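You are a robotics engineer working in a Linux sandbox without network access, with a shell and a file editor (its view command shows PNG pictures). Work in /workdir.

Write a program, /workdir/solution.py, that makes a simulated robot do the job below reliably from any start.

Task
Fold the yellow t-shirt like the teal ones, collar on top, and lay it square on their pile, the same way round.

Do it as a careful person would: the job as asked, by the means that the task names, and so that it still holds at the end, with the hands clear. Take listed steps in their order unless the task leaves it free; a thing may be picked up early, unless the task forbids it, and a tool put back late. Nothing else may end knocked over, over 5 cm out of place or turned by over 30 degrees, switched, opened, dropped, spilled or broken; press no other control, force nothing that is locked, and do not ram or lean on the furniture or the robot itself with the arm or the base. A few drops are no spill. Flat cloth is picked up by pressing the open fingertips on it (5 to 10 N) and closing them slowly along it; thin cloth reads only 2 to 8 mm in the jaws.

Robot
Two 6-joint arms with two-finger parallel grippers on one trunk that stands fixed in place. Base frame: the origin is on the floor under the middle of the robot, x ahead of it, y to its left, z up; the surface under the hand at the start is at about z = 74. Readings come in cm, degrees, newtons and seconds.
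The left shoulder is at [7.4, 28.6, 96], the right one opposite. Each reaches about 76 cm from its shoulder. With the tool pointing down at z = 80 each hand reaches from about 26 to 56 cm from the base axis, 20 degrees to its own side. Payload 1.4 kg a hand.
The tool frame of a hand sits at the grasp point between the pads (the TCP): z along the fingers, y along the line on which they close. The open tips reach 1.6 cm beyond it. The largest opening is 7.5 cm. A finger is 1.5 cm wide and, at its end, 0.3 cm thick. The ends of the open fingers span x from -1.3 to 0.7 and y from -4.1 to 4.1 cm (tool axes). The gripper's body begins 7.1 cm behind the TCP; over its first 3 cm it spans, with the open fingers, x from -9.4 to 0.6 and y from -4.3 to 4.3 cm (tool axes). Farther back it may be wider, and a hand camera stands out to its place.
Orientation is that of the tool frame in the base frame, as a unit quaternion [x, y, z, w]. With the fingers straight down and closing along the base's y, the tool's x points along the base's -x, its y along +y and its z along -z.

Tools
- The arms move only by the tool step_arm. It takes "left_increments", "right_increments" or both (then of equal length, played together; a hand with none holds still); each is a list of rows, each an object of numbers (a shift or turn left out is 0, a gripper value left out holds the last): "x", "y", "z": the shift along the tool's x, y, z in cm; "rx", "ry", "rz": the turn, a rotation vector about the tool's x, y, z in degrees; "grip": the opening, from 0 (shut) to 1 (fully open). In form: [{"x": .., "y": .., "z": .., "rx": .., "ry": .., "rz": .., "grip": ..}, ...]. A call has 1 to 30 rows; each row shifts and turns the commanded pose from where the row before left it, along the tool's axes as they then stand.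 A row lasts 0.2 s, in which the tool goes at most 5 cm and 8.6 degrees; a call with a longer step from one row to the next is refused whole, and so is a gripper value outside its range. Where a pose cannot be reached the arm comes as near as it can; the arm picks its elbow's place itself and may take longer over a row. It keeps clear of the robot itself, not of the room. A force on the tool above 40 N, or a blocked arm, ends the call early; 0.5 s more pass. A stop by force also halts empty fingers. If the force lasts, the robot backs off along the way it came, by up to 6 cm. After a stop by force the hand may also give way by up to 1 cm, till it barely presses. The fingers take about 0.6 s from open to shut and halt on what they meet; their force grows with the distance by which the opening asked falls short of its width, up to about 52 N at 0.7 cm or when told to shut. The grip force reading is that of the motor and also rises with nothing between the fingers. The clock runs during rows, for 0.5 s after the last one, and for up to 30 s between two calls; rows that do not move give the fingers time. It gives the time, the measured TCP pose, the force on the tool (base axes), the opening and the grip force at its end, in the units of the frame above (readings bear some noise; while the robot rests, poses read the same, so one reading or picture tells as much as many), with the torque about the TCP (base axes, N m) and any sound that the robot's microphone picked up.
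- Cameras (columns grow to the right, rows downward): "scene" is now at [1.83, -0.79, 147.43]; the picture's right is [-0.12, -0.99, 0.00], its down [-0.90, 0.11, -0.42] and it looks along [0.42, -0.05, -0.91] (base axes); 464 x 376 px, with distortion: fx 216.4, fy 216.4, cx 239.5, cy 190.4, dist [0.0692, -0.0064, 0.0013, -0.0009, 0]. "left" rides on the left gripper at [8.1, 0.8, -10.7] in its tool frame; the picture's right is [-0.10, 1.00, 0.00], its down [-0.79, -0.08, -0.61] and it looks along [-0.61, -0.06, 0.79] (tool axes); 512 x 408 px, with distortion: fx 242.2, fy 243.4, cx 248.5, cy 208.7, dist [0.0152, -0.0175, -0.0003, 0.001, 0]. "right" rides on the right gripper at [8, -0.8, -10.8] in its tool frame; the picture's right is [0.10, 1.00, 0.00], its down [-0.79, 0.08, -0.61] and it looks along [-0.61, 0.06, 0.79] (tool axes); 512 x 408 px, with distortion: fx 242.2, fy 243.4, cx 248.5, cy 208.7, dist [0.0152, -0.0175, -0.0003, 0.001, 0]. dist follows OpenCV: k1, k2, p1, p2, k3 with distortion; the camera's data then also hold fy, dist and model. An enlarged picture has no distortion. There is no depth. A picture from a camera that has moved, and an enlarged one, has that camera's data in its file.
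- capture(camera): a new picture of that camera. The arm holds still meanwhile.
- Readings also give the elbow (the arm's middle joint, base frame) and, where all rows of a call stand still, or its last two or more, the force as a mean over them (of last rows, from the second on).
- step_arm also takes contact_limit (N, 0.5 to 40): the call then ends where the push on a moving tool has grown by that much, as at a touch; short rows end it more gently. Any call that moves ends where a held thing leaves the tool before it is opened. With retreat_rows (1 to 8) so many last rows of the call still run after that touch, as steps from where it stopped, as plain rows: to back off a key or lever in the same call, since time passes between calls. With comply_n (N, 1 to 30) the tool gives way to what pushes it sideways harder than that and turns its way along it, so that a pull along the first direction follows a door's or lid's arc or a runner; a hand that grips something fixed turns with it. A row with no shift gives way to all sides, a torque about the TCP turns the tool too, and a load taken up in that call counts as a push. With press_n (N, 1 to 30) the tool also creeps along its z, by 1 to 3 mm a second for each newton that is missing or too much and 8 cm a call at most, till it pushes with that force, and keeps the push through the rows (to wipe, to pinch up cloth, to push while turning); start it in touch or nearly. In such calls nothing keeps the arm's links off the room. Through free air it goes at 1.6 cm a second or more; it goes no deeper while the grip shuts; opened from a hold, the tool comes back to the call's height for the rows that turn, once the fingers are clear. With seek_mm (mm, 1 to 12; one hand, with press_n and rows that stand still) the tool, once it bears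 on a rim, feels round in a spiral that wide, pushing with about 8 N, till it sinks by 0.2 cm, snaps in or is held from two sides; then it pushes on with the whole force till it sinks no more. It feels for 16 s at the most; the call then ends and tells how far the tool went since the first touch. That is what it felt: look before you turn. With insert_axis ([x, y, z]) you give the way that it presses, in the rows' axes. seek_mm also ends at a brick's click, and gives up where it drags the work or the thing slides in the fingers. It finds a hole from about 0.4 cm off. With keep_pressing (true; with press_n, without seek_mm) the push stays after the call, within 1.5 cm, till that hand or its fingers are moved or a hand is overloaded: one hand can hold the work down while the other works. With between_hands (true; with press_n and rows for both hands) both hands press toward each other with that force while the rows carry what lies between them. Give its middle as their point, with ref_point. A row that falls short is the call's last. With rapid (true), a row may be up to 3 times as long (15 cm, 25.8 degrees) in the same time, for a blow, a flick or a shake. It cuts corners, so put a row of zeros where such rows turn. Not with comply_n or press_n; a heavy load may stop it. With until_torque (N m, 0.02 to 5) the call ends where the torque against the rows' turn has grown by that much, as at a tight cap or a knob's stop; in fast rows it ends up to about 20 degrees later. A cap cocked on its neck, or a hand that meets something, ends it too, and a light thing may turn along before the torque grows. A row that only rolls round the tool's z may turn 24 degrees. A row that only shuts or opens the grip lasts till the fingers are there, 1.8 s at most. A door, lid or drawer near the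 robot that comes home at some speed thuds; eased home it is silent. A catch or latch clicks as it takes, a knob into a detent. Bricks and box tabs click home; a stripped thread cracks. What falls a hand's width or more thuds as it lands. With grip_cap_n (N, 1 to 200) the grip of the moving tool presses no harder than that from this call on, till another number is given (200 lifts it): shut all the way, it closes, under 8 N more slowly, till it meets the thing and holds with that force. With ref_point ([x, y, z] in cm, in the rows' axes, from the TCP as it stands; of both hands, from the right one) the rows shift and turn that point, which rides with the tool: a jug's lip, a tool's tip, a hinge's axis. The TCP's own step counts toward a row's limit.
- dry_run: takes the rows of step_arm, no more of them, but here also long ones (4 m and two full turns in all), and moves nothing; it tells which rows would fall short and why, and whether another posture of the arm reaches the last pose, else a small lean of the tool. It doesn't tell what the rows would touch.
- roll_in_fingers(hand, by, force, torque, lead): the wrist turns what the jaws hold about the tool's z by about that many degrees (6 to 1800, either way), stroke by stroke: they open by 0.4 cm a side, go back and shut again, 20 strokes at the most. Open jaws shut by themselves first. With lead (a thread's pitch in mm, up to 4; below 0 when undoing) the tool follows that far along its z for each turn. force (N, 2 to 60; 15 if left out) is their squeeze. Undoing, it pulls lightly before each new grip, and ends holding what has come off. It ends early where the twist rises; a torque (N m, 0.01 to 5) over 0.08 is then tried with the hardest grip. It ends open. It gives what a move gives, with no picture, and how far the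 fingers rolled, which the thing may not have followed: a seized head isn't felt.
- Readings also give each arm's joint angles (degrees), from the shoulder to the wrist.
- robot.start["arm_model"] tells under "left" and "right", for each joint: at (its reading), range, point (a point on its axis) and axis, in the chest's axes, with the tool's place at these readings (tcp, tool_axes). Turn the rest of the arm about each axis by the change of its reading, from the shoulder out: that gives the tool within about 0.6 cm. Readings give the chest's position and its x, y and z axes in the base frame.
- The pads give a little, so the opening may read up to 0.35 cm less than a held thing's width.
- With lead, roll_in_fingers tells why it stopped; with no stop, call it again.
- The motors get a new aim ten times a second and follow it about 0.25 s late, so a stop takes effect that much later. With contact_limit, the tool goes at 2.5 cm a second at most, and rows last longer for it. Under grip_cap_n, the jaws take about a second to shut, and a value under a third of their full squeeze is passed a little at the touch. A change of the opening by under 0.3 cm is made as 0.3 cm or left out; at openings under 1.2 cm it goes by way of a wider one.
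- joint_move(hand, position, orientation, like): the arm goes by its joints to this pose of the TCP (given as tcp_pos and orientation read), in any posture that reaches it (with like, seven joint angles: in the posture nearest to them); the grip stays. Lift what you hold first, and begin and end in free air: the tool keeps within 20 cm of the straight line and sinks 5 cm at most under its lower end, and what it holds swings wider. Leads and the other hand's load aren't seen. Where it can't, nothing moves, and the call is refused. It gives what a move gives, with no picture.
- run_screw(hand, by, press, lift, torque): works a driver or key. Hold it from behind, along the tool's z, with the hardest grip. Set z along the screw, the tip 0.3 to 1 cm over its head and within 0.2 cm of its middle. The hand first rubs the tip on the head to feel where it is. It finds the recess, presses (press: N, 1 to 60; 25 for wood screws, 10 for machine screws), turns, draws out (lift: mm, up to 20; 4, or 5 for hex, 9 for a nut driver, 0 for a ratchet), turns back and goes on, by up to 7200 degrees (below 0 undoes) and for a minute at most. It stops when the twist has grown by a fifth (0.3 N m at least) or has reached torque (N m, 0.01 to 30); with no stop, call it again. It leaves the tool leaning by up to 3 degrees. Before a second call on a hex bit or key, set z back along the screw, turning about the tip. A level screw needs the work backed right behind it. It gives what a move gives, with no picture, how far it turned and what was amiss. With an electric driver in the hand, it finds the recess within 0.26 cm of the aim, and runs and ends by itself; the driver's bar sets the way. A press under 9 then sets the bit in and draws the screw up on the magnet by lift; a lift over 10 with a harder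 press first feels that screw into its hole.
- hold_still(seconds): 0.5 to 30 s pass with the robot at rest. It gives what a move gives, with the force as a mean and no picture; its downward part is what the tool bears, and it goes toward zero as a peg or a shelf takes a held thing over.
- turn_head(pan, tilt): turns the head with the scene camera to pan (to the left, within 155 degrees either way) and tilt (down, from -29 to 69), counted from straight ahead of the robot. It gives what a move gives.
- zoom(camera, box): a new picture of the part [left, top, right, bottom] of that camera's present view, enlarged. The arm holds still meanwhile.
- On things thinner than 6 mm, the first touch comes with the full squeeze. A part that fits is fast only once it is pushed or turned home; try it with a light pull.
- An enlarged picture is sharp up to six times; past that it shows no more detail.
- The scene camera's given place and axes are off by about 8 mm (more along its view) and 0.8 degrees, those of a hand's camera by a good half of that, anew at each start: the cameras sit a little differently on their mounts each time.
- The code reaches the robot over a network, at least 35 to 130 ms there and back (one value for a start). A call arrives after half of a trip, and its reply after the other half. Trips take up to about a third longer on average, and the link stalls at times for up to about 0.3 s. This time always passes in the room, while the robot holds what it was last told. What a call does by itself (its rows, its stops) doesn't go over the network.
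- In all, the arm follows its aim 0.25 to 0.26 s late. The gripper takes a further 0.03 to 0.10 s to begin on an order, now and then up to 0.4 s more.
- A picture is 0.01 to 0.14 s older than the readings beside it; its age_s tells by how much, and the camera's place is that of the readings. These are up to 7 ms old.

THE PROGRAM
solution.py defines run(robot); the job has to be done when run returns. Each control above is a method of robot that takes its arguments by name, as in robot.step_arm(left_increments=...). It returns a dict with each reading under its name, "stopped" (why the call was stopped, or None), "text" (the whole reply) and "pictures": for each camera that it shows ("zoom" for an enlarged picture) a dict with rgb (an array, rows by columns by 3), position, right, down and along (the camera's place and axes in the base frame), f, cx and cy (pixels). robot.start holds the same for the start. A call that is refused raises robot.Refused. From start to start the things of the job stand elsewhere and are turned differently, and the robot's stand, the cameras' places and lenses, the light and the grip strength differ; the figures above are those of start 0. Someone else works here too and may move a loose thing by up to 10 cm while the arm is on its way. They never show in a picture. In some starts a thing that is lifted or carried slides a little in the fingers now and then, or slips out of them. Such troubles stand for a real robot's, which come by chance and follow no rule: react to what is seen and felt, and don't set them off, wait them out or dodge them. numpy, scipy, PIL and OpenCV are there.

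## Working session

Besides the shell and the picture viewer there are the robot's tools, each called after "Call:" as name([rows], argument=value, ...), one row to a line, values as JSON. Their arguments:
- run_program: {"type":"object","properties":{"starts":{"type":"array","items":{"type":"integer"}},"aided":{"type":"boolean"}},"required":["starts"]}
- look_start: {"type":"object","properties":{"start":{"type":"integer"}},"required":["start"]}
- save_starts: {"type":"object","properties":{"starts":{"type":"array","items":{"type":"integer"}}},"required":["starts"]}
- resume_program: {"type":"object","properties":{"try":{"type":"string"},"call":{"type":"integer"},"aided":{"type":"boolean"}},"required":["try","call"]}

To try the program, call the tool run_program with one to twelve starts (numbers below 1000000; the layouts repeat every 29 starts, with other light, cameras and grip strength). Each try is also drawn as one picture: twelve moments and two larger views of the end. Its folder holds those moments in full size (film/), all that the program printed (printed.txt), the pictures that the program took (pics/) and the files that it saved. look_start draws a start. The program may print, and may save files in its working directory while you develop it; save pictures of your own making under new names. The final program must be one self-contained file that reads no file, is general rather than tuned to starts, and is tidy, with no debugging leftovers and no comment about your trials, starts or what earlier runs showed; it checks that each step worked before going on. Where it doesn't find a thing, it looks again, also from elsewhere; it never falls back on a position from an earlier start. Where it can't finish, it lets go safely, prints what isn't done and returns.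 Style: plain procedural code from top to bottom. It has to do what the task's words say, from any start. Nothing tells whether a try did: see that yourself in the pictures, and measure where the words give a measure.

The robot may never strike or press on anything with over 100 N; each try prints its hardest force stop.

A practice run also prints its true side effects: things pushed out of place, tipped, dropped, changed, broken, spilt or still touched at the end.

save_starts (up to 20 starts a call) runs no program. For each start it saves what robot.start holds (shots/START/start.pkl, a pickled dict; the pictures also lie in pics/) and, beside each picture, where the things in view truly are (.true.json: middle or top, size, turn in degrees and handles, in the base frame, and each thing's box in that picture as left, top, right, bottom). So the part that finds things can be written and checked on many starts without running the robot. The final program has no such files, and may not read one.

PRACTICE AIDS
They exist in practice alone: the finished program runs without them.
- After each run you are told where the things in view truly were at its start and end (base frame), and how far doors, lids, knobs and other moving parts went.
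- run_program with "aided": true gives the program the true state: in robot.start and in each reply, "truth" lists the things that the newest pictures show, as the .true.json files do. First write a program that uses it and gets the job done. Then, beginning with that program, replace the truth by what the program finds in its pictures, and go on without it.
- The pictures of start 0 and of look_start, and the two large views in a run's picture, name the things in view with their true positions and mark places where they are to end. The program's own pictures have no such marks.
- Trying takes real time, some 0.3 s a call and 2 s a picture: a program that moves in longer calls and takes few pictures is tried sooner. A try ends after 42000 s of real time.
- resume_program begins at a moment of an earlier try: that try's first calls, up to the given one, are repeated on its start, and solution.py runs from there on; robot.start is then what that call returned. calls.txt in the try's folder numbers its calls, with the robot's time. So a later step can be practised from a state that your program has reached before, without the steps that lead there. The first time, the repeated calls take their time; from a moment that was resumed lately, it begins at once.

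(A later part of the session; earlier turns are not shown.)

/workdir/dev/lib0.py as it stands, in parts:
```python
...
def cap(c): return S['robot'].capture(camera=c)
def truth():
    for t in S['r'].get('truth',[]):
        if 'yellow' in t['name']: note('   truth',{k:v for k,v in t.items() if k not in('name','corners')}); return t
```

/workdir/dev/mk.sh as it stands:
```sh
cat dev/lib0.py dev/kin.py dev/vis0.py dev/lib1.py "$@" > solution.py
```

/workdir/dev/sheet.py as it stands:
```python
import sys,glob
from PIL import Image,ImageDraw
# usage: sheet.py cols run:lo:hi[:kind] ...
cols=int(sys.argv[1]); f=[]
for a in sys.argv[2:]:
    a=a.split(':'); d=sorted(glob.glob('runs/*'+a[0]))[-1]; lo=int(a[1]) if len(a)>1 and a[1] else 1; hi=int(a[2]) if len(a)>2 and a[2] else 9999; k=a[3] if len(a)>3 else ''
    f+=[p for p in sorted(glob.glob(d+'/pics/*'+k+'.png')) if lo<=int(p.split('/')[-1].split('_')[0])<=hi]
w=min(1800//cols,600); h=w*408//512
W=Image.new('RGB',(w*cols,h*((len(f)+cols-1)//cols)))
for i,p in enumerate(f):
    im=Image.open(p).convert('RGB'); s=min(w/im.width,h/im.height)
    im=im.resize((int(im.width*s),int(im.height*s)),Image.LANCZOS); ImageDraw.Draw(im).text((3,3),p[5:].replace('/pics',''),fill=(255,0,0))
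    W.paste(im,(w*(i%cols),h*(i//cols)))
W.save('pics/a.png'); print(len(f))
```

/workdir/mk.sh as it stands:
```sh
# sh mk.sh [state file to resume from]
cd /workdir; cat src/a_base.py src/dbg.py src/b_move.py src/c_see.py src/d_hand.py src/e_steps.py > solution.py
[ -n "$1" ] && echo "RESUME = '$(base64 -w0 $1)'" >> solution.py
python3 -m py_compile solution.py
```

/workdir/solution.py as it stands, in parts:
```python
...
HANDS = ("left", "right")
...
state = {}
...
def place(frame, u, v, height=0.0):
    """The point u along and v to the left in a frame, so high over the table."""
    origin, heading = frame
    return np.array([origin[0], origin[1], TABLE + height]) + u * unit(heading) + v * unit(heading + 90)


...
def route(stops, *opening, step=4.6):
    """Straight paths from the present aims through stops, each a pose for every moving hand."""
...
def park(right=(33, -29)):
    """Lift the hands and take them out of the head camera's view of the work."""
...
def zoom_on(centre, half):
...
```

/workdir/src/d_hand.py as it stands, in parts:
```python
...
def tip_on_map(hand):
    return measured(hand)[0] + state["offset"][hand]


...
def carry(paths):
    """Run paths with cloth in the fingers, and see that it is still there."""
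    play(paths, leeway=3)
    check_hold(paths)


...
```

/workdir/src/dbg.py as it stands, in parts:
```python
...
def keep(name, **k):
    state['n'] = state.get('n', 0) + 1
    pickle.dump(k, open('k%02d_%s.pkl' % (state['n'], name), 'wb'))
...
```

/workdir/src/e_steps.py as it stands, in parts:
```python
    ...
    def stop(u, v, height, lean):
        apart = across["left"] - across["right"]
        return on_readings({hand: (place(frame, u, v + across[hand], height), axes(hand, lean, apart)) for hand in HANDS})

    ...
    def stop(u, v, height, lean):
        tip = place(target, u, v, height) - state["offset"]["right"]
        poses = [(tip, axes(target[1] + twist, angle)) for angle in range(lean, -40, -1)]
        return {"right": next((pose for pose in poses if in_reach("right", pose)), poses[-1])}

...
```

```bash
cd /workdir && cmp solution.py old/solution_054.py && echo "solution = 054" ; cat runs/053_start270/log.txt | cut -c1-190 | grep -v "'size'" | sed -n '/half \[/,$p' | grep -v "press_on\|park" | head -60
```

```text
solution = 054
   half [26.6  0.9 74. ] 2.1 length 39.4
   truth {'centre': [45.2, -0.2, 74.7], 'top_z': 76.5, 'own_corners': [[65.1, 6.5, 74.7], [64.9, -6.2, 74.6], [35.2, 3.8, 75.3], [35.3, -3.8, 75.9]], 'neck': [27.6, -0.8, 74.2]}
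   locate left [-0.39  1.31  0.03  1.65  0.6   0.17] share 1.00 66 [ 0.42 -0.27  0.3 ]
   locate right [ 0.21  1.07 -0.15 -3.96  0.42  2.81] share 0.98 62 [0.18 0.29 0.11]
 1681  89.5 pinch l [31.24  6.64 74.53] err [-0.04  0.07  0.49] 0.5deg F [-2.1, 1.3, 3.4] gap 0.28 39.3 
 1681  89.5 pinch r [30.53 -6.67 74.9 ] err [-0.07  0.08  0.79] 0.5deg F [-1.7, -0.7, 6.0] gap 0.36 43.2 
 1773  91.9 carry l [20.36  6.91 89.8 ] err [-0.17 -0.14  0.3 ] 0.9deg F [0.4, 0.2, -0.5] gap 0.28 39.1 
 1773  91.9 carry r [20.35 -7.72 89.89] err [-0.12  0.12  0.39] 1.0deg F [-0.4, 1.3, 0.6] gap 0.34 41.1 
   hem 21.0 aside 1.0 [-8.59233399  8.56932902] [-9.06409398  9.07806597]
   truth {'centre': [30.1, -0.8, 79.9], 'top_z': 90.8, 'own_corners': [[47.1, 6.2, 74.7], [47.2, -6.4, 74.6], [22.6, 3.0, 85.7], [25.2, -3.7, 86.6]], 'neck': [19.4, -1.3, 89.4]}
 1923  95.3 carry l [46.38  9.29 76.92] err [0.05 0.32 0.12] 0.1deg F [-3.3, 0.9, 0.4] gap 0.28 38.5 
 1923  95.3 carry r [46.38 -6.07 77.14] err [ 0.11 -0.14  0.34] 0.4deg F [3.2, 2.0, -0.5] gap 0.31 40.5 
 2017  97.9 stroke_off l [48.95  9.52 83.7 ] err [ 0.12  0.46 -0.1 ] 0.7deg F [2.4, 0.1, -0.8] gap 2.46 0.1 
 2017  97.9 stroke_off r [48.77 -6.2  83.92] err [-0.   -0.36  0.12] 0.7deg F [3.8, 0.6, 0.5] gap 2.52 0.0 
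== step 3 at 101.1
== step 4 at 101.1
   pile [ 36.4 -32.3  74. ] -5.9 seen 1.00 excess 0.4
   packet length 19.5
   packet [40.8  1.5 74. ] 4.6 seen 0.91 excess 0.1
   truth {'centre': [40.4, 0.1, 75.3], 'top_z': 77.6, 'own_corners': [[47.3, 5.8, 74.6], [47.2, -6.6, 74.6], [43.6, 4.2, 75.8], [44.4, -1.6, 74.7]], 'neck': [50.3, 1.2, 74.2]}
   locate right [-0.07  0.73  0.02 -2.96 -0.52  3.66] share 0.99 183 [0.03 0.31 0.  ]
 2309 114.1 slide r [38.42 -8.26 74.61] err [-0.32  0.18 -0.22] 1.2deg F [0.9, 1.7, 3.3] gap 7.45 0.0 
 2346 115.1 slide r [38.59 -9.43 78.89] err [-0.07  0.07  0.03] 0.5deg F [1.0, 1.0, -0.7] gap 7.45 0.1 
== step 4 at 115.1
   pile [ 36.4 -32.3  74. ] -5.9 seen 1.00 excess 0.4
   packet [38.8 -7.1 74. ] -5.6 seen 0.91 excess 0.1
   truth {'centre': [38.5, -8.3, 75.3], 'top_z': 77.6, 'own_corners': [[46.2, -3.7, 74.6], [44.0, -16.0, 74.6], [42.3, -4.9, 75.8], [42.1, -10.7, 74.6]], 'neck': [48.5, -9.0, 74.2]}
   locate right [-0.64  1.35  0.   -5.43 -0.11  2.26] share 0.98 170 [0.22 0.29 0.15]
 2543 126.6 pinch r [ 39.78 -13.86  74.86] err [-0.19 -0.16  0.7 ] 0.5deg F [-0.6, -2.0, 8.1] gap 0.67 28.1 
 2641 128.6 carry r [ 38.75 -21.9   82.53] err [ 0.05 -0.14  0.03] 0.8deg F [1.9, 0.3, -1.1] gap 0.62 27.1 
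   trailing v 24.5 turn 2.0 near -9.7 far 9.6
   truth {'centre': [37.7, -17.5, 77.4], 'top_z': 84.1, 'own_corners': [[45.4, -13.7, 74.6], [42.4, -23.4, 80.6], [41.5, -14.9, 75.7], [41.2, -20.2, 76.5]], 'neck': [47.6, -19.3, 76.7]}
 2717 130.2 carry r [ 38.05 -29.86  86.61] err [ 0.04 -0.13 -0.  ] 0.4deg F [-0.9, -0.9, 0.4] gap 0.62 25.8 
   trailing v 15.4 turn 0.5 near -9.1 far 10.2
   truth {'centre': [37.1, -25.7, 80.1], 'top_z': 88.2, 'own_corners': [[44.7, -23.7, 75.1], [41.6, -31.1, 84.6], [40.8, -23.8, 77.4], [40.5, -27.4, 80.9]], 'neck': [46.3, -28.1, 79.7]}
 2774 131.6 carry r [ 37.43 -35.68  87.75] err [0.01 0.   0.06] 0.2deg F [-1.6, 0.4, -0.8] gap 0.64 26.2 
   trailing v 11.8 turn 3.3 near -9.2 far 10.1
   truth {'centre': [36.6, -30.0, 82.2], 'top_z': 89.5, 'own_corners': [[44.4, -26.4, 78.7], [41.1, -36.5, 85.7], [40.4, -27.3, 80.5], [40.1, -31.9, 82.8]], 'neck': [45.7, -32.0, 81.7]}
   twist -3.2 v -7.9 along 0.5 1.2 1.1 1.1
 2873 133.9 carry r [ 36.85 -41.31  80.39] err [0.11 0.24 0.09] 1.1deg F [1.3, -0.6, -0.1] gap 0.62 26.6 
   truth {'centre': [36.0, -34.3, 79.4], 'top_z': 82.7, 'own_corners': [[44.1, -30.4, 78.6], [40.6, -42.3, 79.2], [40.0, -31.7, 79.4], [39.5, -36.8, 79.0]], 'neck': [45.7, -36.2, 78.2]}
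 2946 135.8 stroke_off r [ 36.15 -44.73  85.18] err [-0.09 -0.01 -0.12] 0.4deg F [0.2, -0.3, -1.0] gap 4.62 0.0 
== step 4 at 135.8
   packet [ 36.8 -32.8  74. ] -7.7 seen 0.83 excess 0.2
   truth {'centre': [36.0, -34.5, 79.3], 'top_z': 82.1, 'own_corners': [[44.1, -30.4, 78.6], [40.6, -42.6, 78.7], [40.0, -31.6, 79.4], [39.5, -36.8, 79.0]], 'neck': [45.7, -36.1, 78.2]}
   laid 0.4 -0.4 -1.8
 3037 144.2 pat_flat r [ 40.97 -40.95  82.13] err [ 0.1  -0.06  0.13] 0.4deg F [1.0, -1.5, 0.2] gap 1.54 0.0 
 3064 145.6 pat_flat r [ 40.8  -40.9   84.93] err [-0.07 -0.02 -0.07] 0.3deg F [-0.7, -0.5, -1.3] gap 1.54 0.0 
 3069 147.0 pat_flat r [ 32.35 -33.95  96.02] err [ 0.09 -0.06  0.02] 0.2deg F [1.1, -0.4, 0.9] gap 7.45 0.1 
 3072 147.8 pat_flat r [ 32.73 -29.96  96.05] err [ 0.06 -0.04  0.05] 0.2deg F [-0.8, -0.2, -0.2] gap 7.45 0.1 
 3090 150.5 pat_flat r [ 37.17 -36.61  84.86] err [-0.11  0.08 -0.14] 0.3deg F [-0.2, 0.5, -1.1] gap 1.51 0.0 
 3106 152.7 pat_flat r [ 43.7  -40.65  84.88] err [-0.2   0.05 -0.12] 0.3deg F [0.7, 0.2, -0.6] gap 1.51 0.1 
 3123 154.8 pat_flat r [ 41.03 -34.06  85.09] err [-0.03  0.01  0.09] 0.2deg F [0.0, 0.5, -0.8] gap 1.51 0.0 
 3152 157.0 pat_flat r [ 37.72 -27.36  84.94] err [-0.02  0.04 -0.06] 0.2deg F [0.4, -0.4, -1.1] gap 1.51 0.1 
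 3178 159.2 pat_flat r [ 31.29 -27.13  85.  ] err [ 0.05 -0.1   0.  ] 0.4deg F [1.0, 0.8, -0.8] gap 1.51 0.1 
 3183 161.2 pat_flat r [ 30.63 -32.97  84.95] err [ 0.01  0.02 -0.05] 0.4deg F [0.2, -0.1, -1.7] gap 1.51 0.0 
 3208 163.1 pat_flat r [ 29.93 -39.03  84.95] err [-0.08 -0.06 -0.05] 0.1deg F [0.3, 1.2, -1.4] gap 1.51 0.0 
   PATS [[81.8], (0.5, -3, [81.8]), (7.5, -6.3, [81.8]), (4, 0, [81.8]), (0, 6.3, [81.8]), (-6.5, 6, [81.8]), (-6.5, 0, [81.8]), (-6.5, -6, [81.8])]
 3212 164.5 pat_flat r [ 32.66 -29.98  96.  ] err [-0.02 -0.07 -0.  ] 0.2deg F [0.9, 0.2, -0.1] gap 7.5 0.1 
== step 4 at 164.5
```

```bash
cd /workdir && cat > dev/lat.py <<'P'
import re,glob,sys,numpy as np
np.set_printoptions(suppress=True,precision=1)
R=[]
for d in sorted(sum([glob.glob('runs/%s*'%a) for a in sys.argv[1:]],[])):
    try: L=open(d+'/log.txt').read().split('\n')
    except: continue
    def tr(i,key='neck'):
        for l in L[i:]:
            if l.startswith('   truth') and key in l: return eval(l[9:])
    def idx(p): return [i for i,l in enumerate(L) if l.startswith(p)]
    try:
        ih,ib=idx('   half')[-1],idx('   hem')[-1]; ip=[i for i in idx('   packet [') if i>ib]; it=idx('   trailing')[0]
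        T=[tr(ih),tr(ib),tr(ip[0]),tr([i for i in ip if i<it][-1]),tr(ip[-1])]
    except Exception as e: continue
    hc=lambda t: np.mean(t['own_corners'][:2],0)[:2]
    ha=lambda t: np.arctan2(*(np.subtract(*t['own_corners'][:2]))[[1,0]])
    ax=hc(T[0])-np.array(T[0]['neck'][:2]); a0=np.arctan2(ax[1],ax[0])
    teal=[eval(l[9:]) for l in L[ip[-1]:] if l.startswith('   truth') and 'size' in l]; teal=[t for t in teal if t['centre'][2]>76]
    out=[]
    for k,t in enumerate(T):
        a=a0+ha(t)-ha(T[0])
        if k==4:
            if not teal: out.append(np.nan); continue
            a=np.radians(teal[0]['yaw']+90)
        out.append((np.array(t['neck'][:2])-hc(t))@[-np.sin(a),np.cos(a)])
    m=re.match(r'   hem (\S+) aside (\S+) \[(.*?)\] \[(.*?)\]',L[ib]); hem=np.array(m[3].split(),float); sh=np.array(m[4].split(),float)
    hw=np.linalg.norm(np.subtract(*T[0]['own_corners'][:2])[:2])
    print(d[5:],'neck-hem: back %5.1f laid %5.1f slid %5.1f end %5.1f'%tuple(out[1:]),'| aside',m[2],'hemw %.1f shw %.1f corners %.1f'%(np.ptp(hem),np.ptp(sh),hw),'hem turn %.0f'%np.degrees(ha(T[2])-ha(T[0])),'hem moved',(hc(T[2])-hc(T[1])))
    R.append(out)
R=np.array(R); print(np.nanmean(R,0),np.nanstd(R,0)); ok=~np.isnan(R).any(1); print(np.corrcoef(R[ok,1:].T).round(2)); print('creep',np.mean(R[ok,4]-R[ok,2]),np.std(R[ok,4]-R[ok,2]))
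P
python3 dev/lat.py 051 052 053
```

```text
051_start261 neck-hem: back   0.5 laid   1.5 slid   1.6 end   0.9 | aside 0.4 hemw 17.2 shw 18.3 corners 12.2 hem turn -2 hem moved [0.2 0. ]
051_start262 neck-hem: back  -0.5 laid   1.2 slid   1.1 end   0.2 | aside 1.7 hemw 17.7 shw 18.5 corners 11.1 hem turn -4 hem moved [1.1 0.3]
051_start264 neck-hem: back  -0.3 laid   0.1 slid   0.2 end  -0.6 | aside -0.4 hemw 16.9 shw 18.9 corners 9.3 hem turn -5 hem moved [-0.1  0.1]
051_start267 neck-hem: back   0.2 laid   2.2 slid   2.4 end   1.6 | aside 1.9 hemw 17.1 shw 18.7 corners 12.2 hem turn -4 hem moved [ 0.9 -0.4]
051_start269 neck-hem: back   0.6 laid   0.5 slid   0.4 end  -0.2 | aside -0.2 hemw 17.7 shw 18.3 corners 12.2 hem turn -3 hem moved [0.1 0.1]
051_start271 neck-hem: back  -1.1 laid   1.4 slid   1.5 end  -0.8 | aside 2.2 hemw 17.9 shw 18.0 corners 11.6 hem turn -5 hem moved [ 1.3 -0.3]
051_start275 neck-hem: back  -1.2 laid  -1.2 slid  -1.2 end  -2.0 | aside 1.3 hemw 18.0 shw 18.8 corners 11.0 hem turn -1 hem moved [ 0.  -0.2]
051_start277 neck-hem: back  -1.1 laid   1.0 slid   0.9 end  -0.6 | aside 0.7 hemw 17.3 shw 17.1 corners 13.0 hem turn -3 hem moved [ 0.2 -0.1]
051_start283 neck-hem: back  -0.0 laid  -0.2 slid  -0.1 end  -1.4 | aside 0.6 hemw 17.7 shw 18.0 corners 12.6 hem turn -2 hem moved [ 0.4 -0. ]
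051_start284 neck-hem: back  -0.7 laid   0.7 slid   0.7 end  -0.2 | aside 1.6 hemw 17.7 shw 17.5 corners 9.8 hem turn -2 hem moved [0.4 0.1]
051_start287 neck-hem: back  -0.9 laid   0.8 slid   0.7 end  -0.3 | aside -0.3 hemw 17.3 shw 17.9 corners 11.8 hem turn -5 hem moved [0.  0.1]
052_start235 neck-hem: back  -1.3 laid  -0.5 slid  -0.4 end  -1.8 | aside 1.5 hemw 16.7 shw 18.7 corners 11.3 hem turn -4 hem moved [ 0.1 -0.2]
052_start237 neck-hem: back  -1.1 laid   2.4 slid   2.5 end   0.5 | aside 1.5 hemw 17.1 shw 17.8 corners 11.8 hem turn -1 hem moved [ 0.1 -0.2]
052_start261 neck-hem: back   1.8 laid   3.9 slid   3.9 end   3.6 | aside -2.0 hemw 17.2 shw 18.2 corners 12.1 hem turn -4 hem moved [ 0.5 -1. ]
052_start262 neck-hem: back   0.2 laid   1.4 slid   1.5 end   0.4 | aside 1.5 hemw 17.7 shw 18.3 corners 10.4 hem turn -3 hem moved [0.3 0.1]
052_start267 neck-hem: back  -1.1 laid   2.1 slid   2.1 end   2.3 | aside 1.8 hemw 17.0 shw 18.2 corners 12.5 hem turn -7 hem moved [ 1.  -0.5]
052_start271 neck-hem: back  -1.2 laid   1.6 slid   1.6 end  -0.2 | aside 2.4 hemw 17.2 shw 17.7 corners 12.2 hem turn -3 hem moved [ 0.7 -0.4]
052_start275 neck-hem: back  -0.1 laid   1.0 slid   1.0 end  -0.6 | aside 1.8 hemw 17.7 shw 18.3 corners 11.2 hem turn -1 hem moved [ 0.4 -0.1]
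052_start283 neck-hem: back  -0.8 laid   2.2 slid   2.3 end   1.4 | aside 1.1 hemw 17.4 shw 17.1 corners 11.7 hem turn -2 hem moved [ 0.1 -0. ]
052_start284 neck-hem: back  -0.4 laid   1.7 slid   1.8 end   0.5 | aside 1.2 hemw 17.5 shw 17.7 corners 12.7 hem turn -2 hem moved [ 0.4 -0.1]
052_start287 neck-hem: back  -0.8 laid   1.4 slid   1.6 end   1.1 | aside 0.6 hemw 17.7 shw 17.1 corners 13.1 hem turn -4 hem moved [0. 0.]
052_start289 neck-hem: back   0.0 laid   2.3 slid   2.4 end   0.8 | aside 1.1 hemw 16.7 shw 17.9 corners 11.8 hem turn -2 hem moved [0.1 0. ]
053_start262 neck-hem: back  -0.2 laid   0.3 slid   0.3 end   0.2 | aside 1.4 hemw 17.5 shw 18.9 corners 10.5 hem turn -4 hem moved [1. 0.]
053_start263 neck-hem: back   0.4 laid   2.3 slid   2.3 end   1.0 | aside 0.7 hemw 16.3 shw 17.7 corners 10.4 hem turn -2 hem moved [ 0.2 -0.1]
053_start265 neck-hem: back   0.1 laid   1.2 slid   1.3 end   1.4 | aside -1.5 hemw 17.9 shw 18.1 corners 11.8 hem turn -7 hem moved [-0.   0.1]
053_start268 neck-hem: back  -1.5 laid   1.1 slid   1.2 end   0.7 | aside 1.4 hemw 17.2 shw 17.2 corners 12.7 hem turn -4 hem moved [ 0.8 -0. ]
053_start270 neck-hem: back   0.2 laid   1.5 slid   1.3 end   0.7 | aside 1.0 hemw 17.2 shw 18.1 corners 12.7 hem turn 0 hem moved [ 0.1 -0.3]
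053_start272 neck-hem: back  -1.0 laid   1.4 slid   1.1 end   0.7 | aside 1.1 hemw 17.8 shw 18.5 corners 10.8 hem turn -4 hem moved [ 0.1 -0.2]
053_start273 neck-hem: back  -1.9 laid   2.1 slid   2.0 end   0.6 | aside 2.7 hemw 16.9 shw 18.0 corners 11.9 hem turn -3 hem moved [ 0.9 -0.2]
053_start278 neck-hem: back  -1.2 laid   0.1 slid   0.2 end   0.8 | aside 0.7 hemw 18.2 shw 18.0 corners 7.8 hem turn -3 hem moved [-0.   0.2]
053_start279 neck-hem: back   0.3 laid   1.0 slid   1.1 end  -0.2 | aside -0.7 hemw 17.5 shw 18.4 corners 8.8 hem turn -4 hem moved [ 0.2 -0.2]
053_start280 neck-hem: back  -0.2 laid   0.7 slid   0.4 end   0.8 | aside 1.5 hemw 17.9 shw 17.5 corners 9.5 hem turn -4 hem moved [ 0.5 -0.2]
053_start281 neck-hem: back  -0.9 laid   2.9 slid   3.1 end   2.4 | aside 0.7 hemw 17.3 shw 18.0 corners 12.4 hem turn -9 hem moved [ 1.5 -0.6]
053_start286 neck-hem: back  -0.3 laid   1.0 slid   0.9 end  -0.1 | aside 0.4 hemw 18.0 shw 18.1 corners 12.6 hem turn 2 hem moved [0.2 0. ]
[-0.  -0.5  1.3  1.3  0.4] [0.  0.7 1.  1.  1.1]
[[1.  0.3 0.3 0.3]
 [0.3 1.  1.  0.8]
 [0.3 1.  1.  0.8]
 [0.3 0.8 0.8 1. ]]
creep -0.8724832032834874 0.6395889542257461
```

```bash
cd /workdir && ls runs/055_start323/pics | grep png | tr '\n' ' '; python3 dev/sheet.py 4 055_start323:78:98; sed -n 96,142p src/e_steps.py; sed -n 240,262p src/e_steps.py
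```

```text
000_left.png 000_right.png 000_scene.png 003_scene.png 004_zoom.png 006_scene.png 007_zoom.png 008_scene.png 009_zoom.png 011_zoom.png 012_left.png 013_right.png 021_scene.png 022_zoom.png 024_zoom.png 025_left.png 034_scene.png 035_zoom.png 036_scene.png 037_zoom.png 039_zoom.png 040_right.png 049_scene.png 050_zoom.png 051_scene.png 052_zoom.png 054_zoom.png 055_left.png 056_right.png 064_scene.png 065_zoom.png 067_zoom.png 068_left.png 069_right.png 077_scene.png 078_zoom.png 080_zoom.png 081_left.png 082_right.png 089_scene.png 090_zoom.png 092_zoom.png 093_left.png 094_right.png 102_zoom.png 107_scene.png 108_zoom.png 110_scene.png 111_zoom.png 112_scene.png 113_zoom.png 115_zoom.png 116_right.png 124_scene.png 125_zoom.png 126_scene.png 127_zoom.png 129_zoom.png 130_right.png 135_zoom.png 137_zoom.png 139_zoom.png 141_zoom.png 146_scene.png 147_zoom.png 152_scene.png 153_zoom.png 9
    slide(HANDS, (centre, heading), goal)
    return True


def lay_collar_on_hem(mask):
    """Take the strip by its shoulders, draw it toward the robot and lay the collar on the hem."""
    frame, _ = square_frame(mask)
    note("   half", frame[0].round(1), "%.1f length %.1f" % (frame[1], _)); truth()  #DBG
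    heading, inside, grips = frame[1], local(frame, cells(mask)), {}

    def axes(hand, lean, apart):
        # The closer the fingertips, the further the wrists lean away from each other.
        yaw, apart = heading - 90 * SIDE[hand], apart - crowding()
        return leaning(lean, heading + 180) @ tool(yaw, np.interp(apart, [10, 14], [31, 20.5]), yaw)

    def stop(u, v, height, lean):
        apart = across["left"] - across["right"]
        return on_readings({hand: (place(frame, u, v + across[hand], height), axes(hand, lean, apart)) for hand in HANDS})

    shoulders = extent(inside, 1, 3, 6)
    span = max(np.ptp(shoulders) - 3.9, 12)
    for hand in HANDS:
        v = shoulders.mean() + span / 2 * SIDE[hand]
        u = extent(inside, 0, v, v + 0.8 * SIDE[hand])[0]
        grips[hand] = place(frame, u, v, 0.2), unit(heading), axes(hand, -7, span)
    pinch(mask, grips, 4.4, 3.3, height=0.5)
    across = {hand: local(frame, tip_on_map(hand))[1] + 0.8 * SIDE[hand] for hand in HANDS}
    back = (ahead_of_robot(20.5) - frame[0])[0]
    carry(route([stop(3, 0, 4, 0), stop(0, 0, 12, -8), stop(back, 0, 15.5, -20)], step=3))

    lying = local(frame, cells(footprint(zoom_on(place(frame, 15, 0), 20), "yellow", [0.6])))
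    hem = extent(lying, 0, -6, 6)[1]
    # The collar goes a little to the left, since it creeps to the right on the way onto the pile.
    aside = np.clip(extent(lying, 1, hem - 5, hem - 1.5).mean() - shoulders.mean(), -3, 3) + 0.8
    note("   hem %.1f aside %.1f" % (hem, aside), extent(lying, 1, hem - 5, hem - 1.5), shoulders); truth(); cap(*HANDS)  #DBG
    end = stop(hem - 1.3, aside, 2.8, 32)
    # The way is low enough that the sleeves cannot swing open, and high enough not to drag the lower half.
    way = (22, 14, -5), (16, 10.3, 12), (6.5, 10.3, 25), (2.9, 7, 30)
    carry(route([*(stop(hem - short, aside * min(1, 6 / short), height, lean) for short, height, lean in way), end], step=3.5))
    zoom_on(place(frame, 12, 0), 16); cap(*HANDS)  #DBG
    stroke_off(end, unit(heading), 2.5, ((0.1, 0), (0.3, 0), (1, -0.1), (2, -0.3), (3, -0.3), (3.5, 1.2), (3.5, 4), (2.5, 7)))


def fold_in_half():
    mask = find("yellow")
    if max(cv2.minAreaRect(cells(mask).astype("f4"))[1]) < FOLDED_LENGTH + 4:
        return True

def pat_flat(frame):
    """Pat down the edges of the shirt on the pile, where the fingers have puffed them up."""
    stops, yaw = [], heading_of(frame[0] - SHOULDER["right"])
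    for u, v in PATS:
        spot = place(frame, u, v, PILE_HEIGHT + 7)
        above = on_readings({"right": (spot, tool(yaw, np.interp(spot[0], [23, 32], [-24, 0]), yaw))})
        stops += [shifted(above, -depth * UP) for depth in (0, 3, 4.6, 4.6, 0)]
    play(route(stops, 1.5, step=3.2))
    for dv in (-2, 2): play(route([{'right': within_reach('right', place(frame, -4, dv, 22), tool(frame[1]))}], 7.5)); state['robot'].zoom(camera='right', box=[70, 0, 430, 290])  #DBG


def lay_on_pile():
    if state["drawn"]:
        park(right=state["clear"])
        mask, frame = find_packet(PILE_HEIGHT)
        (u, v), skew = local(state["target"], frame[0]), frame[1] - state["target"][1]
        note("   laid %.1f %.1f %.1f" % (u, v, skew))  #DBG
        if v < 2:
            if abs(u) > 2.5 or v < -3 or abs(skew) > 15:
                raise Trouble("the shirt does not lie square on the pile")
            if state["patted"]:
                return True
```

View /workdir/pics/a.png

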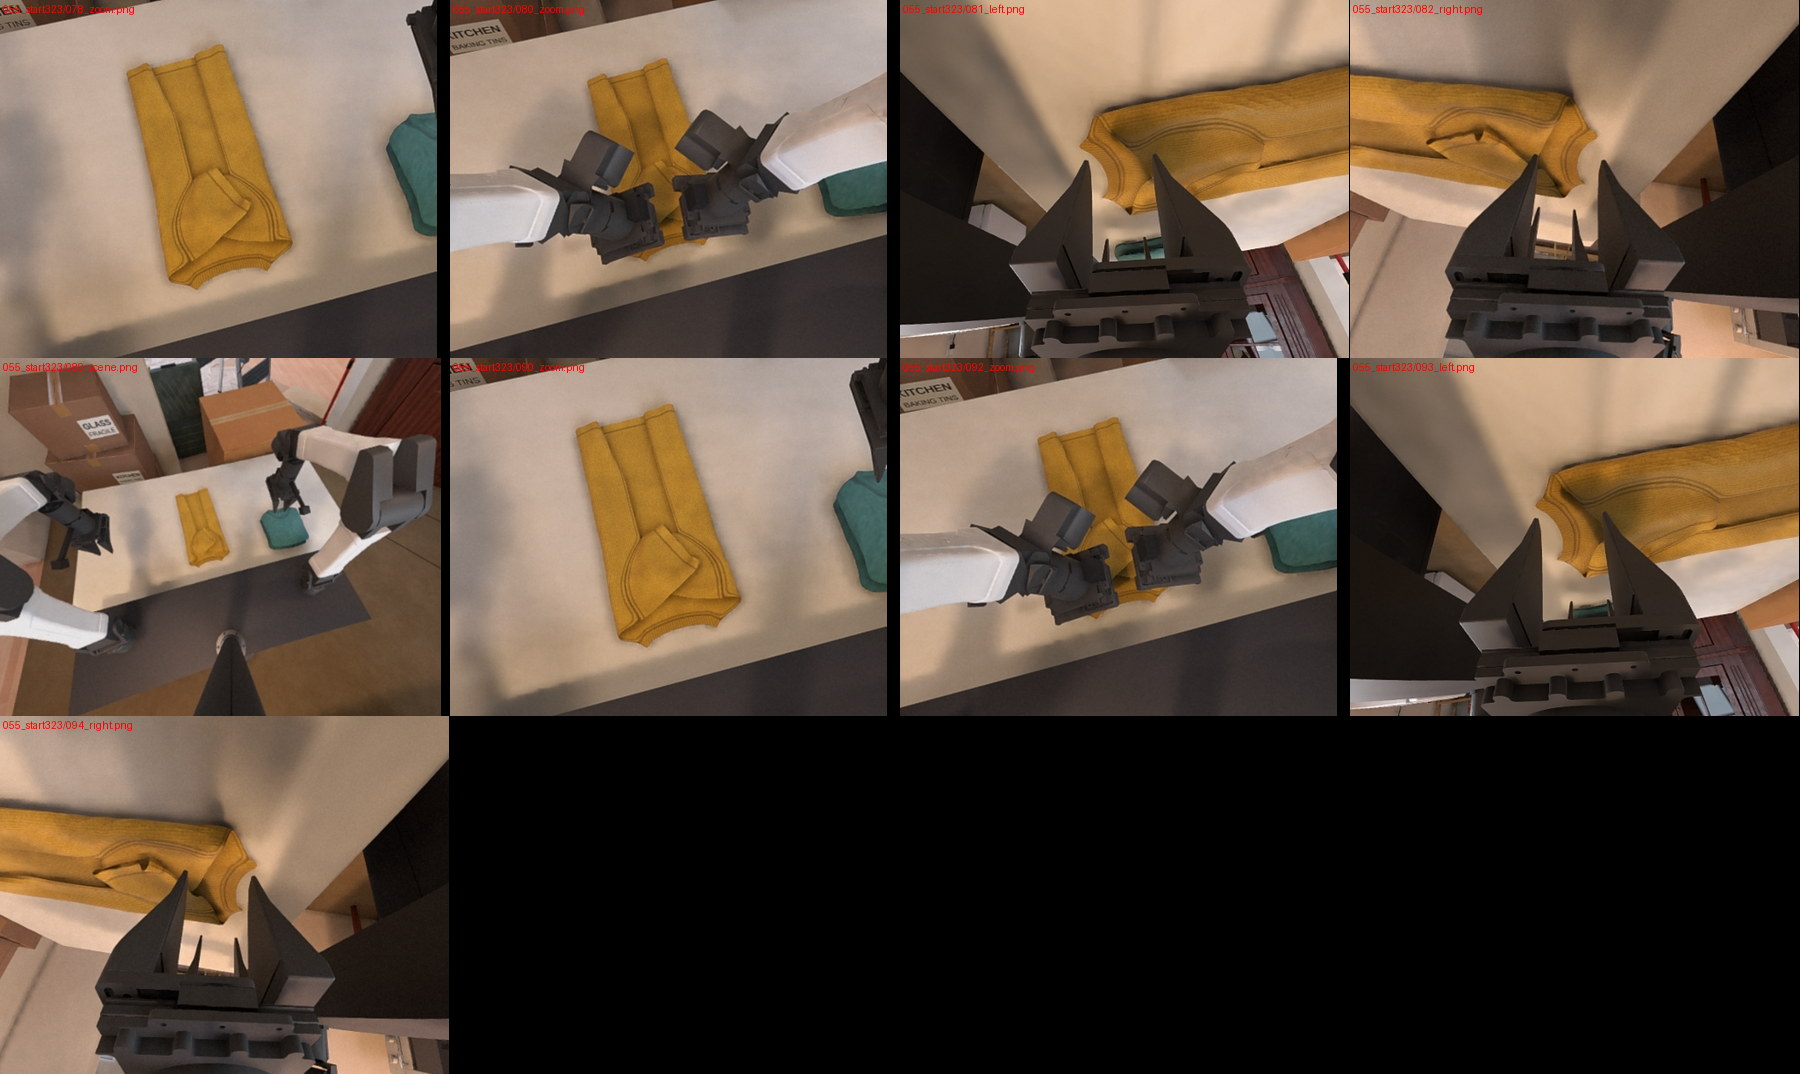

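```bash
cd /workdir && cp -r src old/src_054 && python3 - <<'P'
p='src/e_steps.py'; s=open(p).read()
old='''    carry(route([*(stop(hem - short, aside * min(1, 6 / short), height, lean) for short, height, lean in way), end], step=3.5))
    zoom_on(place(frame, 12, 0), 16); cap(*HANDS)  #DBG
'''
new='''    stops = [stop(hem - short, aside * min(1, 6 / short), height, lean) for short, height, lean in way]
    shots = []  #DBG
    for part in (stops[:3], stops[3:], [end]):
        carry(route(part, step=3.5))
        shots.append((zoom_on(place(frame, hem - 5, 0), 17), {hand: tip_on_map(hand) for hand in HANDS}, state['reading'].get('truth'))); truth()  #DBG
'''
assert old in s; s=s.replace(old,new)
old='''(3.5, 1.2), (3.5, 4), (2.5, 7)))
'''
new=old+'''    park(); shots.append((zoom_on(place(frame, hem - 5, 0), 17), None, state['reading'].get('truth'))); keep("lay", shots=shots, frame=frame, hem=hem, lying=lying, aside=aside, shoulders=shoulders)  #DBG
'''
assert old in s; s=s.replace(old,new)
open(p,'w').write(s)
P
sh mk.sh; grep -n "def zoom_on" -A8 solution.py | head -12; sed -n 25,36p src/d_hand.py
```

```text
296:def zoom_on(centre, half):
297-    scene = state["scene"]
298-    corners = project(scene, [[centre[0] + a, centre[1] + b, TABLE + 1] for a in (-half, half) for b in (-half, half)])
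299-    size = scene["rgb"].shape[1::-1]
300-    box = [*np.clip(corners.min(0), 0, size), *np.clip(corners.max(0), 0, size)]
301-    picture = state["robot"].zoom(camera="scene", box=[int(edge) for edge in box])["pictures"]["zoom"]
302-    return {**picture, "position": picture["position"] + state["head_error"] * UP}
303-
304-
    down = on_readings({hand: (tip + (0.3 + abs(axes[2, 0])) * UP, axes) for hand, (tip, axes) in spots.items()})
    play(route([shifted(down, 2 * UP), down], step=1.5))
    for _ in range(3):
        before = {hand: measured(hand)[0][2] for hand in spots}
        play({hand: [pose] * 3 for hand, pose in aims(spots).items()}, press_n=force)
        if all(reading(hand, "wrist_force")[2] > 0.6 * force or before[hand] - measured(hand)[0][2] < 0.1 for hand in spots):
            cap(*spots)  #DBG
            return
    raise Trouble("the fingertips did not meet the cloth")


def slide(hands, frame, goal, force=2.5):
```

Call:
run_program(starts=[323,331,344,295,303,325,319,328,261,267,281,275], aided=true)

```text
start 323: the program ran to its end; ended at 174 s after 182 calls; force stops 1, the hardest at 40 N; side effects: none; picture: runs/056_start323/film.png
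truly, at the start (base frame, cm): yellow t-shirt middle [41.0, 9.3, 74.2], its own corners (two of the hem, then the upper outer ends) [[19.1, -3.6, 74.2], [22.1, 26.4, 74.2], [53.3, 31.2, 74.3], [48.7, -14.6, 74.3]], the middle of its top edge [58.9, 7.5, 74.2], 100% lying open; folded teal t-shirt middle [33.3, -35.0, 77.0], turned -92.0 degrees; folded teal t-shirt middle [32.7, -34.6, 75.0], turned -95.0 degrees
truly, at the end (base frame, cm): yellow t-shirt middle [32.4, -35.6, 79.3], its own corners (two of the hem, then the upper outer ends) [[41.0, -30.5, 78.7], [37.5, -41.7, 78.6], [37.6, -33.0, 79.5], [34.6, -32.7, 78.5]], the middle of its top edge [42.3, -36.3, 78.2], 29% lying open; folded teal t-shirt middle [33.3, -35.0, 77.0], turned -92.0 degrees; folded teal t-shirt middle [32.7, -34.6, 75.0], turned -95.0 degrees
While folding it in half: stopped in row 4 (left hand): the force on the tool passed its limit at 40 N (the readings are from after the stop); the commanded pose is now the measured one
While folding it in half: the left hand fell short of its aim
While letting go: the left hand fell short of its aim

start 331: the program ran to its end; ended at 142 s after 145 calls; force stops 0; side effects: none; picture: runs/056_start331/film.png
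truly, at the start (base frame, cm): yellow t-shirt middle [42.2, -2.3, 74.2], its own corners (two of the hem, then the upper outer ends) [[21.5, -17.2, 74.2], [21.8, 13.0, 74.2], [52.5, 20.6, 74.3], [52.0, -25.5, 74.3]], the middle of its top edge [60.2, -2.5, 74.2], 100% lying open; folded teal t-shirt middle [32.2, -47.7, 77.0], turned -86.0 degrees; folded teal t-shirt middle [31.6, -47.3, 75.0], turned -89.0 degrees
truly, at the end (base frame, cm): yellow t-shirt middle [31.2, -47.4, 79.4], its own corners (two of the hem, then the upper outer ends) [[39.0, -41.1, 78.7], [38.7, -54.2, 78.8], [34.4, -44.8, 78.7], [30.0, -39.6, 79.5]], the middle of its top edge [40.8, -46.7, 78.2], 30% lying open; folded teal t-shirt middle [32.2, -47.7, 77.0], turned -86.0 degrees; folded teal t-shirt middle [31.6, -47.3, 75.0], turned -89.0 degrees

start 344: the program ran to its end; ended at 154 s after 164 calls; force stops 0; side effects: none; picture: runs/056_start344/film.png
truly, at the start (base frame, cm): yellow t-shirt middle [51.4, 8.6, 74.2], its own corners (two of the hem, then the upper outer ends) [[29.7, -4.7, 74.2], [32.2, 25.3, 74.2], [63.3, 30.8, 74.3], [59.6, -15.1, 74.3]], the middle of its top edge [69.3, 7.2, 74.2], 100% lying open; folded teal t-shirt middle [44.9, -40.9, 77.0], turned -73.0 degrees; folded teal t-shirt middle [44.1, -40.2, 75.0], turned -75.0 degrees
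truly, at the end (base frame, cm): yellow t-shirt middle [44.1, -40.9, 79.3], its own corners (two of the hem, then the upper outer ends) [[50.0, -34.2, 78.8], [51.8, -44.6, 78.5], [45.9, -36.3, 79.4], [48.6, -38.0, 78.5]], the middle of its top edge [53.5, -39.1, 78.2], 29% lying open; folded teal t-shirt middle [44.9, -40.9, 77.0], turned -73.0 degrees; folded teal t-shirt middle [44.1, -40.2, 75.0], turned -75.0 degrees

start 295: the program ran to its end; ended at 155 s after 164 calls; force stops 0; side effects: none; picture: runs/056_start295/film.png
truly, at the start (base frame, cm): yellow t-shirt middle [41.9, -0.3, 74.2], its own corners (two of the hem, then the upper outer ends) [[18.2, -9.7, 74.2], [25.8, 19.4, 74.2], [57.5, 19.4, 74.3], [45.8, -25.2, 74.3]], the middle of its top edge [59.3, -4.9, 74.2], 100% lying open; folded teal t-shirt middle [31.3, -44.4, 77.0], turned -92.0 degrees; folded teal t-shirt middle [30.7, -44.0, 75.0], turned -95.0 degrees
truly, at the end (base frame, cm): yellow t-shirt middle [30.0, -44.4, 79.4], its own corners (two of the hem, then the upper outer ends) [[38.5, -39.3, 78.7], [35.6, -51.1, 78.5], [33.9, -41.9, 80.3], [32.7, -37.8, 79.3]], the middle of its top edge [39.3, -46.6, 78.2], 29% lying open; folded teal t-shirt middle [31.2, -45.9, 77.0], turned -92.0 degrees; folded teal t-shirt middle [30.7, -44.0, 75.0], turned -95.0 degrees

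start 303: the program ran to its end; ended at 156 s after 162 calls; force stops 0; side effects: none; picture: runs/056_start303/film.png
truly, at the start (base frame, cm): yellow t-shirt middle [39.5, -7.4, 74.2], its own corners (two of the hem, then the upper outer ends) [[17.9, -20.8, 74.2], [20.2, 9.2, 74.2], [51.3, 14.8, 74.3], [47.8, -31.1, 74.3]], the middle of its top edge [57.4, -8.7, 74.2], 100% lying open; folded teal t-shirt middle [38.1, -48.0, 77.0], turned -60.0 degrees; folded teal t-shirt middle [37.2, -47.9, 75.0], turned -63.0 degrees
truly, at the end (base frame, cm): yellow t-shirt middle [37.9, -48.2, 79.3], its own corners (two of the hem, then the upper outer ends) [[42.7, -39.4, 78.7], [47.0, -51.7, 78.7], [39.8, -43.6, 79.8], [38.1, -43.2, 78.6]], the middle of its top edge [46.2, -43.1, 78.2], 30% lying open; folded teal t-shirt middle [38.7, -49.1, 77.0], turned -62.0 degrees; folded teal t-shirt middle [37.3, -48.0, 75.0], turned -63.0 degrees

start 325: the program ran to its end; ended at 147 s after 161 calls; force stops 0; side effects: none; picture: runs/056_start325/film.png
truly, at the start (base frame, cm): yellow t-shirt middle [50.0, -5.0, 74.2], its own corners (two of the hem, then the upper outer ends) [[27.2, -16.3, 74.2], [32.3, 13.3, 74.2], [63.9, 16.0, 74.3], [56.0, -29.4, 74.3]], the middle of its top edge [67.7, -8.1, 74.2], 100% lying open; folded teal t-shirt middle [44.4, -46.3, 77.0], turned -61.0 degrees; folded teal t-shirt middle [43.5, -46.2, 75.0], turned -63.0 degrees
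truly, at the end (base frame, cm): yellow t-shirt middle [43.7, -46.4, 79.4], its own corners (two of the hem, then the upper outer ends) [[48.6, -37.4, 78.7], [52.5, -49.4, 78.5], [46.1, -42.5, 79.1], [47.9, -45.3, 79.2]], the middle of its top edge [52.4, -42.6, 78.2], 29% lying open; folded teal t-shirt middle [44.4, -46.3, 77.0], turned -61.0 degrees; folded teal t-shirt middle [43.5, -46.2, 75.0], turned -63.0 degrees

start 319: the program ran to its end; ended at 146 s after 161 calls; force stops 0; side effects: none; picture: runs/056_start319/film.png
truly, at the start (base frame, cm): yellow t-shirt middle [38.7, -2.0, 74.2], its own corners (two of the hem, then the upper outer ends) [[19.0, -18.1, 74.2], [17.4, 11.9, 74.2], [47.5, 21.5, 74.3], [50.0, -24.4, 74.3]], the middle of its top edge [56.7, -1.0, 74.2], 100% lying open; folded teal t-shirt middle [31.7, -46.2, 77.0], turned -122.0 degrees; folded teal t-shirt middle [30.9, -45.1, 75.0], turned -125.0 degrees
truly, at the end (base frame, cm): yellow t-shirt middle [30.3, -45.4, 79.4], its own corners (two of the hem, then the upper outer ends) [[38.7, -44.2, 78.6], [33.8, -52.9, 78.9], [33.9, -44.9, 80.2], [35.9, -46.3, 78.5]], the middle of its top edge [37.9, -51.2, 78.2], 29% lying open; folded teal t-shirt middle [31.7, -46.2, 77.0], turned -122.0 degrees; folded teal t-shirt middle [30.9, -45.1, 75.0], turned -125.0 degrees

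start 328: the program ran to its end; ended at 156 s after 163 calls; force stops 0; side effects: none; picture: runs/056_start328/film.png
truly, at the start (base frame, cm): yellow t-shirt middle [38.0, 7.5, 74.2], its own corners (two of the hem, then the upper outer ends) [[16.7, -6.5, 74.2], [18.3, 23.5, 74.2], [49.3, 29.9, 74.3], [46.9, -16.0, 74.3]], the middle of its top edge [56.0, 6.5, 74.2], 100% lying open; folded teal t-shirt middle [36.9, -34.3, 77.0], turned -96.0 degrees; folded teal t-shirt middle [36.2, -33.7, 75.0], turned -99.0 degrees
truly, at the end (base frame, cm): yellow t-shirt middle [35.7, -34.6, 79.3], its own corners (two of the hem, then the upper outer ends) [[44.1, -29.9, 78.7], [42.3, -41.7, 79.0], [37.8, -30.5, 79.3], [40.4, -35.4, 78.7]], the middle of its top edge [44.8, -37.6, 78.3], 29% lying open; folded teal t-shirt middle [36.9, -34.3, 77.0], turned -96.0 degrees; folded teal t-shirt middle [36.2, -33.7, 75.0], turned -99.0 degrees

start 261: the program ran to its end; ended at 154 s after 160 calls; force stops 0; side effects: none; picture: runs/056_start261/film.png
truly, at the start (base frame, cm): yellow t-shirt middle [38.7, -2.0, 74.2], its own corners (two of the hem, then the upper outer ends) [[19.0, -18.1, 74.2], [17.4, 11.9, 74.2], [47.5, 21.5, 74.3], [50.0, -24.4, 74.3]], the middle of its top edge [56.7, -1.0, 74.2], 100% lying open; folded teal t-shirt middle [31.7, -46.2, 77.0], turned -122.0 degrees; folded teal t-shirt middle [30.9, -45.1, 75.0], turned -125.0 degrees
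truly, at the end (base frame, cm): yellow t-shirt middle [30.4, -45.7, 79.4], its own corners (two of the hem, then the upper outer ends) [[39.5, -45.1, 78.7], [31.8, -54.1, 78.5], [35.0, -45.6, 79.8], [33.1, -50.3, 78.7]], the middle of its top edge [38.8, -50.6, 78.2], 29% lying open; folded teal t-shirt middle [31.7, -46.2, 77.0], turned -122.0 degrees; folded teal t-shirt middle [30.9, -45.1, 75.0], turned -125.0 degrees

start 267: the program ran to its end; ended at 150 s after 161 calls; force stops 0; side effects: none; picture: runs/056_start267/film.png
truly, at the start (base frame, cm): yellow t-shirt middle [50.0, -5.0, 74.2], its own corners (two of the hem, then the upper outer ends) [[27.2, -16.3, 74.2], [32.3, 13.3, 74.2], [63.9, 16.0, 74.3], [56.0, -29.4, 74.3]], the middle of its top edge [67.7, -8.1, 74.2], 100% lying open; folded teal t-shirt middle [44.4, -46.3, 77.0], turned -61.0 degrees; folded teal t-shirt middle [43.5, -46.2, 75.0], turned -63.0 degrees
truly, at the end (base frame, cm): yellow t-shirt middle [44.2, -45.7, 79.3], its own corners (two of the hem, then the upper outer ends) [[50.8, -37.0, 78.8], [53.6, -49.6, 78.5], [46.7, -41.4, 79.1], [45.5, -46.2, 78.6]], the middle of its top edge [52.2, -41.2, 78.9], 28% lying open; folded teal t-shirt middle [44.4, -46.3, 77.0], turned -61.0 degrees; folded teal t-shirt middle [43.5, -46.2, 75.0], turned -63.0 degrees

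start 281: the program ran to its end; ended at 148 s after 163 calls; force stops 0; side effects: none; picture: runs/056_start281/film.png
truly, at the start (base frame, cm): yellow t-shirt middle [39.4, -6.8, 74.2], its own corners (two of the hem, then the upper outer ends) [[17.0, -18.9, 74.2], [21.2, 11.0, 74.2], [52.6, 14.6, 74.3], [46.2, -31.0, 74.3]], the middle of its top edge [57.2, -9.3, 74.2], 100% lying open; folded teal t-shirt middle [37.5, -55.7, 77.0], turned -120.0 degrees; folded teal t-shirt middle [36.7, -54.7, 75.0], turned -122.0 degrees
truly, at the end (base frame, cm): yellow t-shirt middle [36.6, -54.3, 79.4], its own corners (two of the hem, then the upper outer ends) [[45.1, -53.1, 78.6], [37.6, -63.5, 78.5], [40.2, -53.2, 79.7], [43.0, -56.5, 78.7]], the middle of its top edge [44.7, -60.2, 78.2], 30% lying open; folded teal t-shirt middle [37.5, -55.7, 77.0], turned -120.0 degrees; folded teal t-shirt middle [36.7, -54.7, 75.0], turned -122.0 degrees

start 275: the program ran to its end; ended at 159 s after 162 calls; force stops 0; side effects: none; picture: runs/056_start275/film.png
truly, at the start (base frame, cm): yellow t-shirt middle [40.2, -8.7, 74.2], its own corners (two of the hem, then the upper outer ends) [[17.4, -20.1, 74.2], [22.5, 9.6, 74.2], [54.0, 12.3, 74.3], [46.3, -33.1, 74.3]], the middle of its top edge [57.9, -11.7, 74.2], 100% lying open; folded teal t-shirt middle [28.5, -54.8, 77.0], turned -85.0 degrees; folded teal t-shirt middle [27.9, -54.3, 75.0], turned -88.0 degrees
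truly, at the end (base frame, cm): yellow t-shirt middle [28.1, -55.0, 79.3], its own corners (two of the hem, then the upper outer ends) [[35.4, -48.6, 78.7], [34.4, -61.1, 78.6], [32.3, -51.8, 79.3], [30.9, -54.5, 79.3]], the middle of its top edge [37.8, -55.3, 78.2], 30% lying open; folded teal t-shirt middle [28.5, -54.8, 77.0], turned -85.0 degrees; folded teal t-shirt middle [27.9, -54.3, 75.0], turned -88.0 degrees
```

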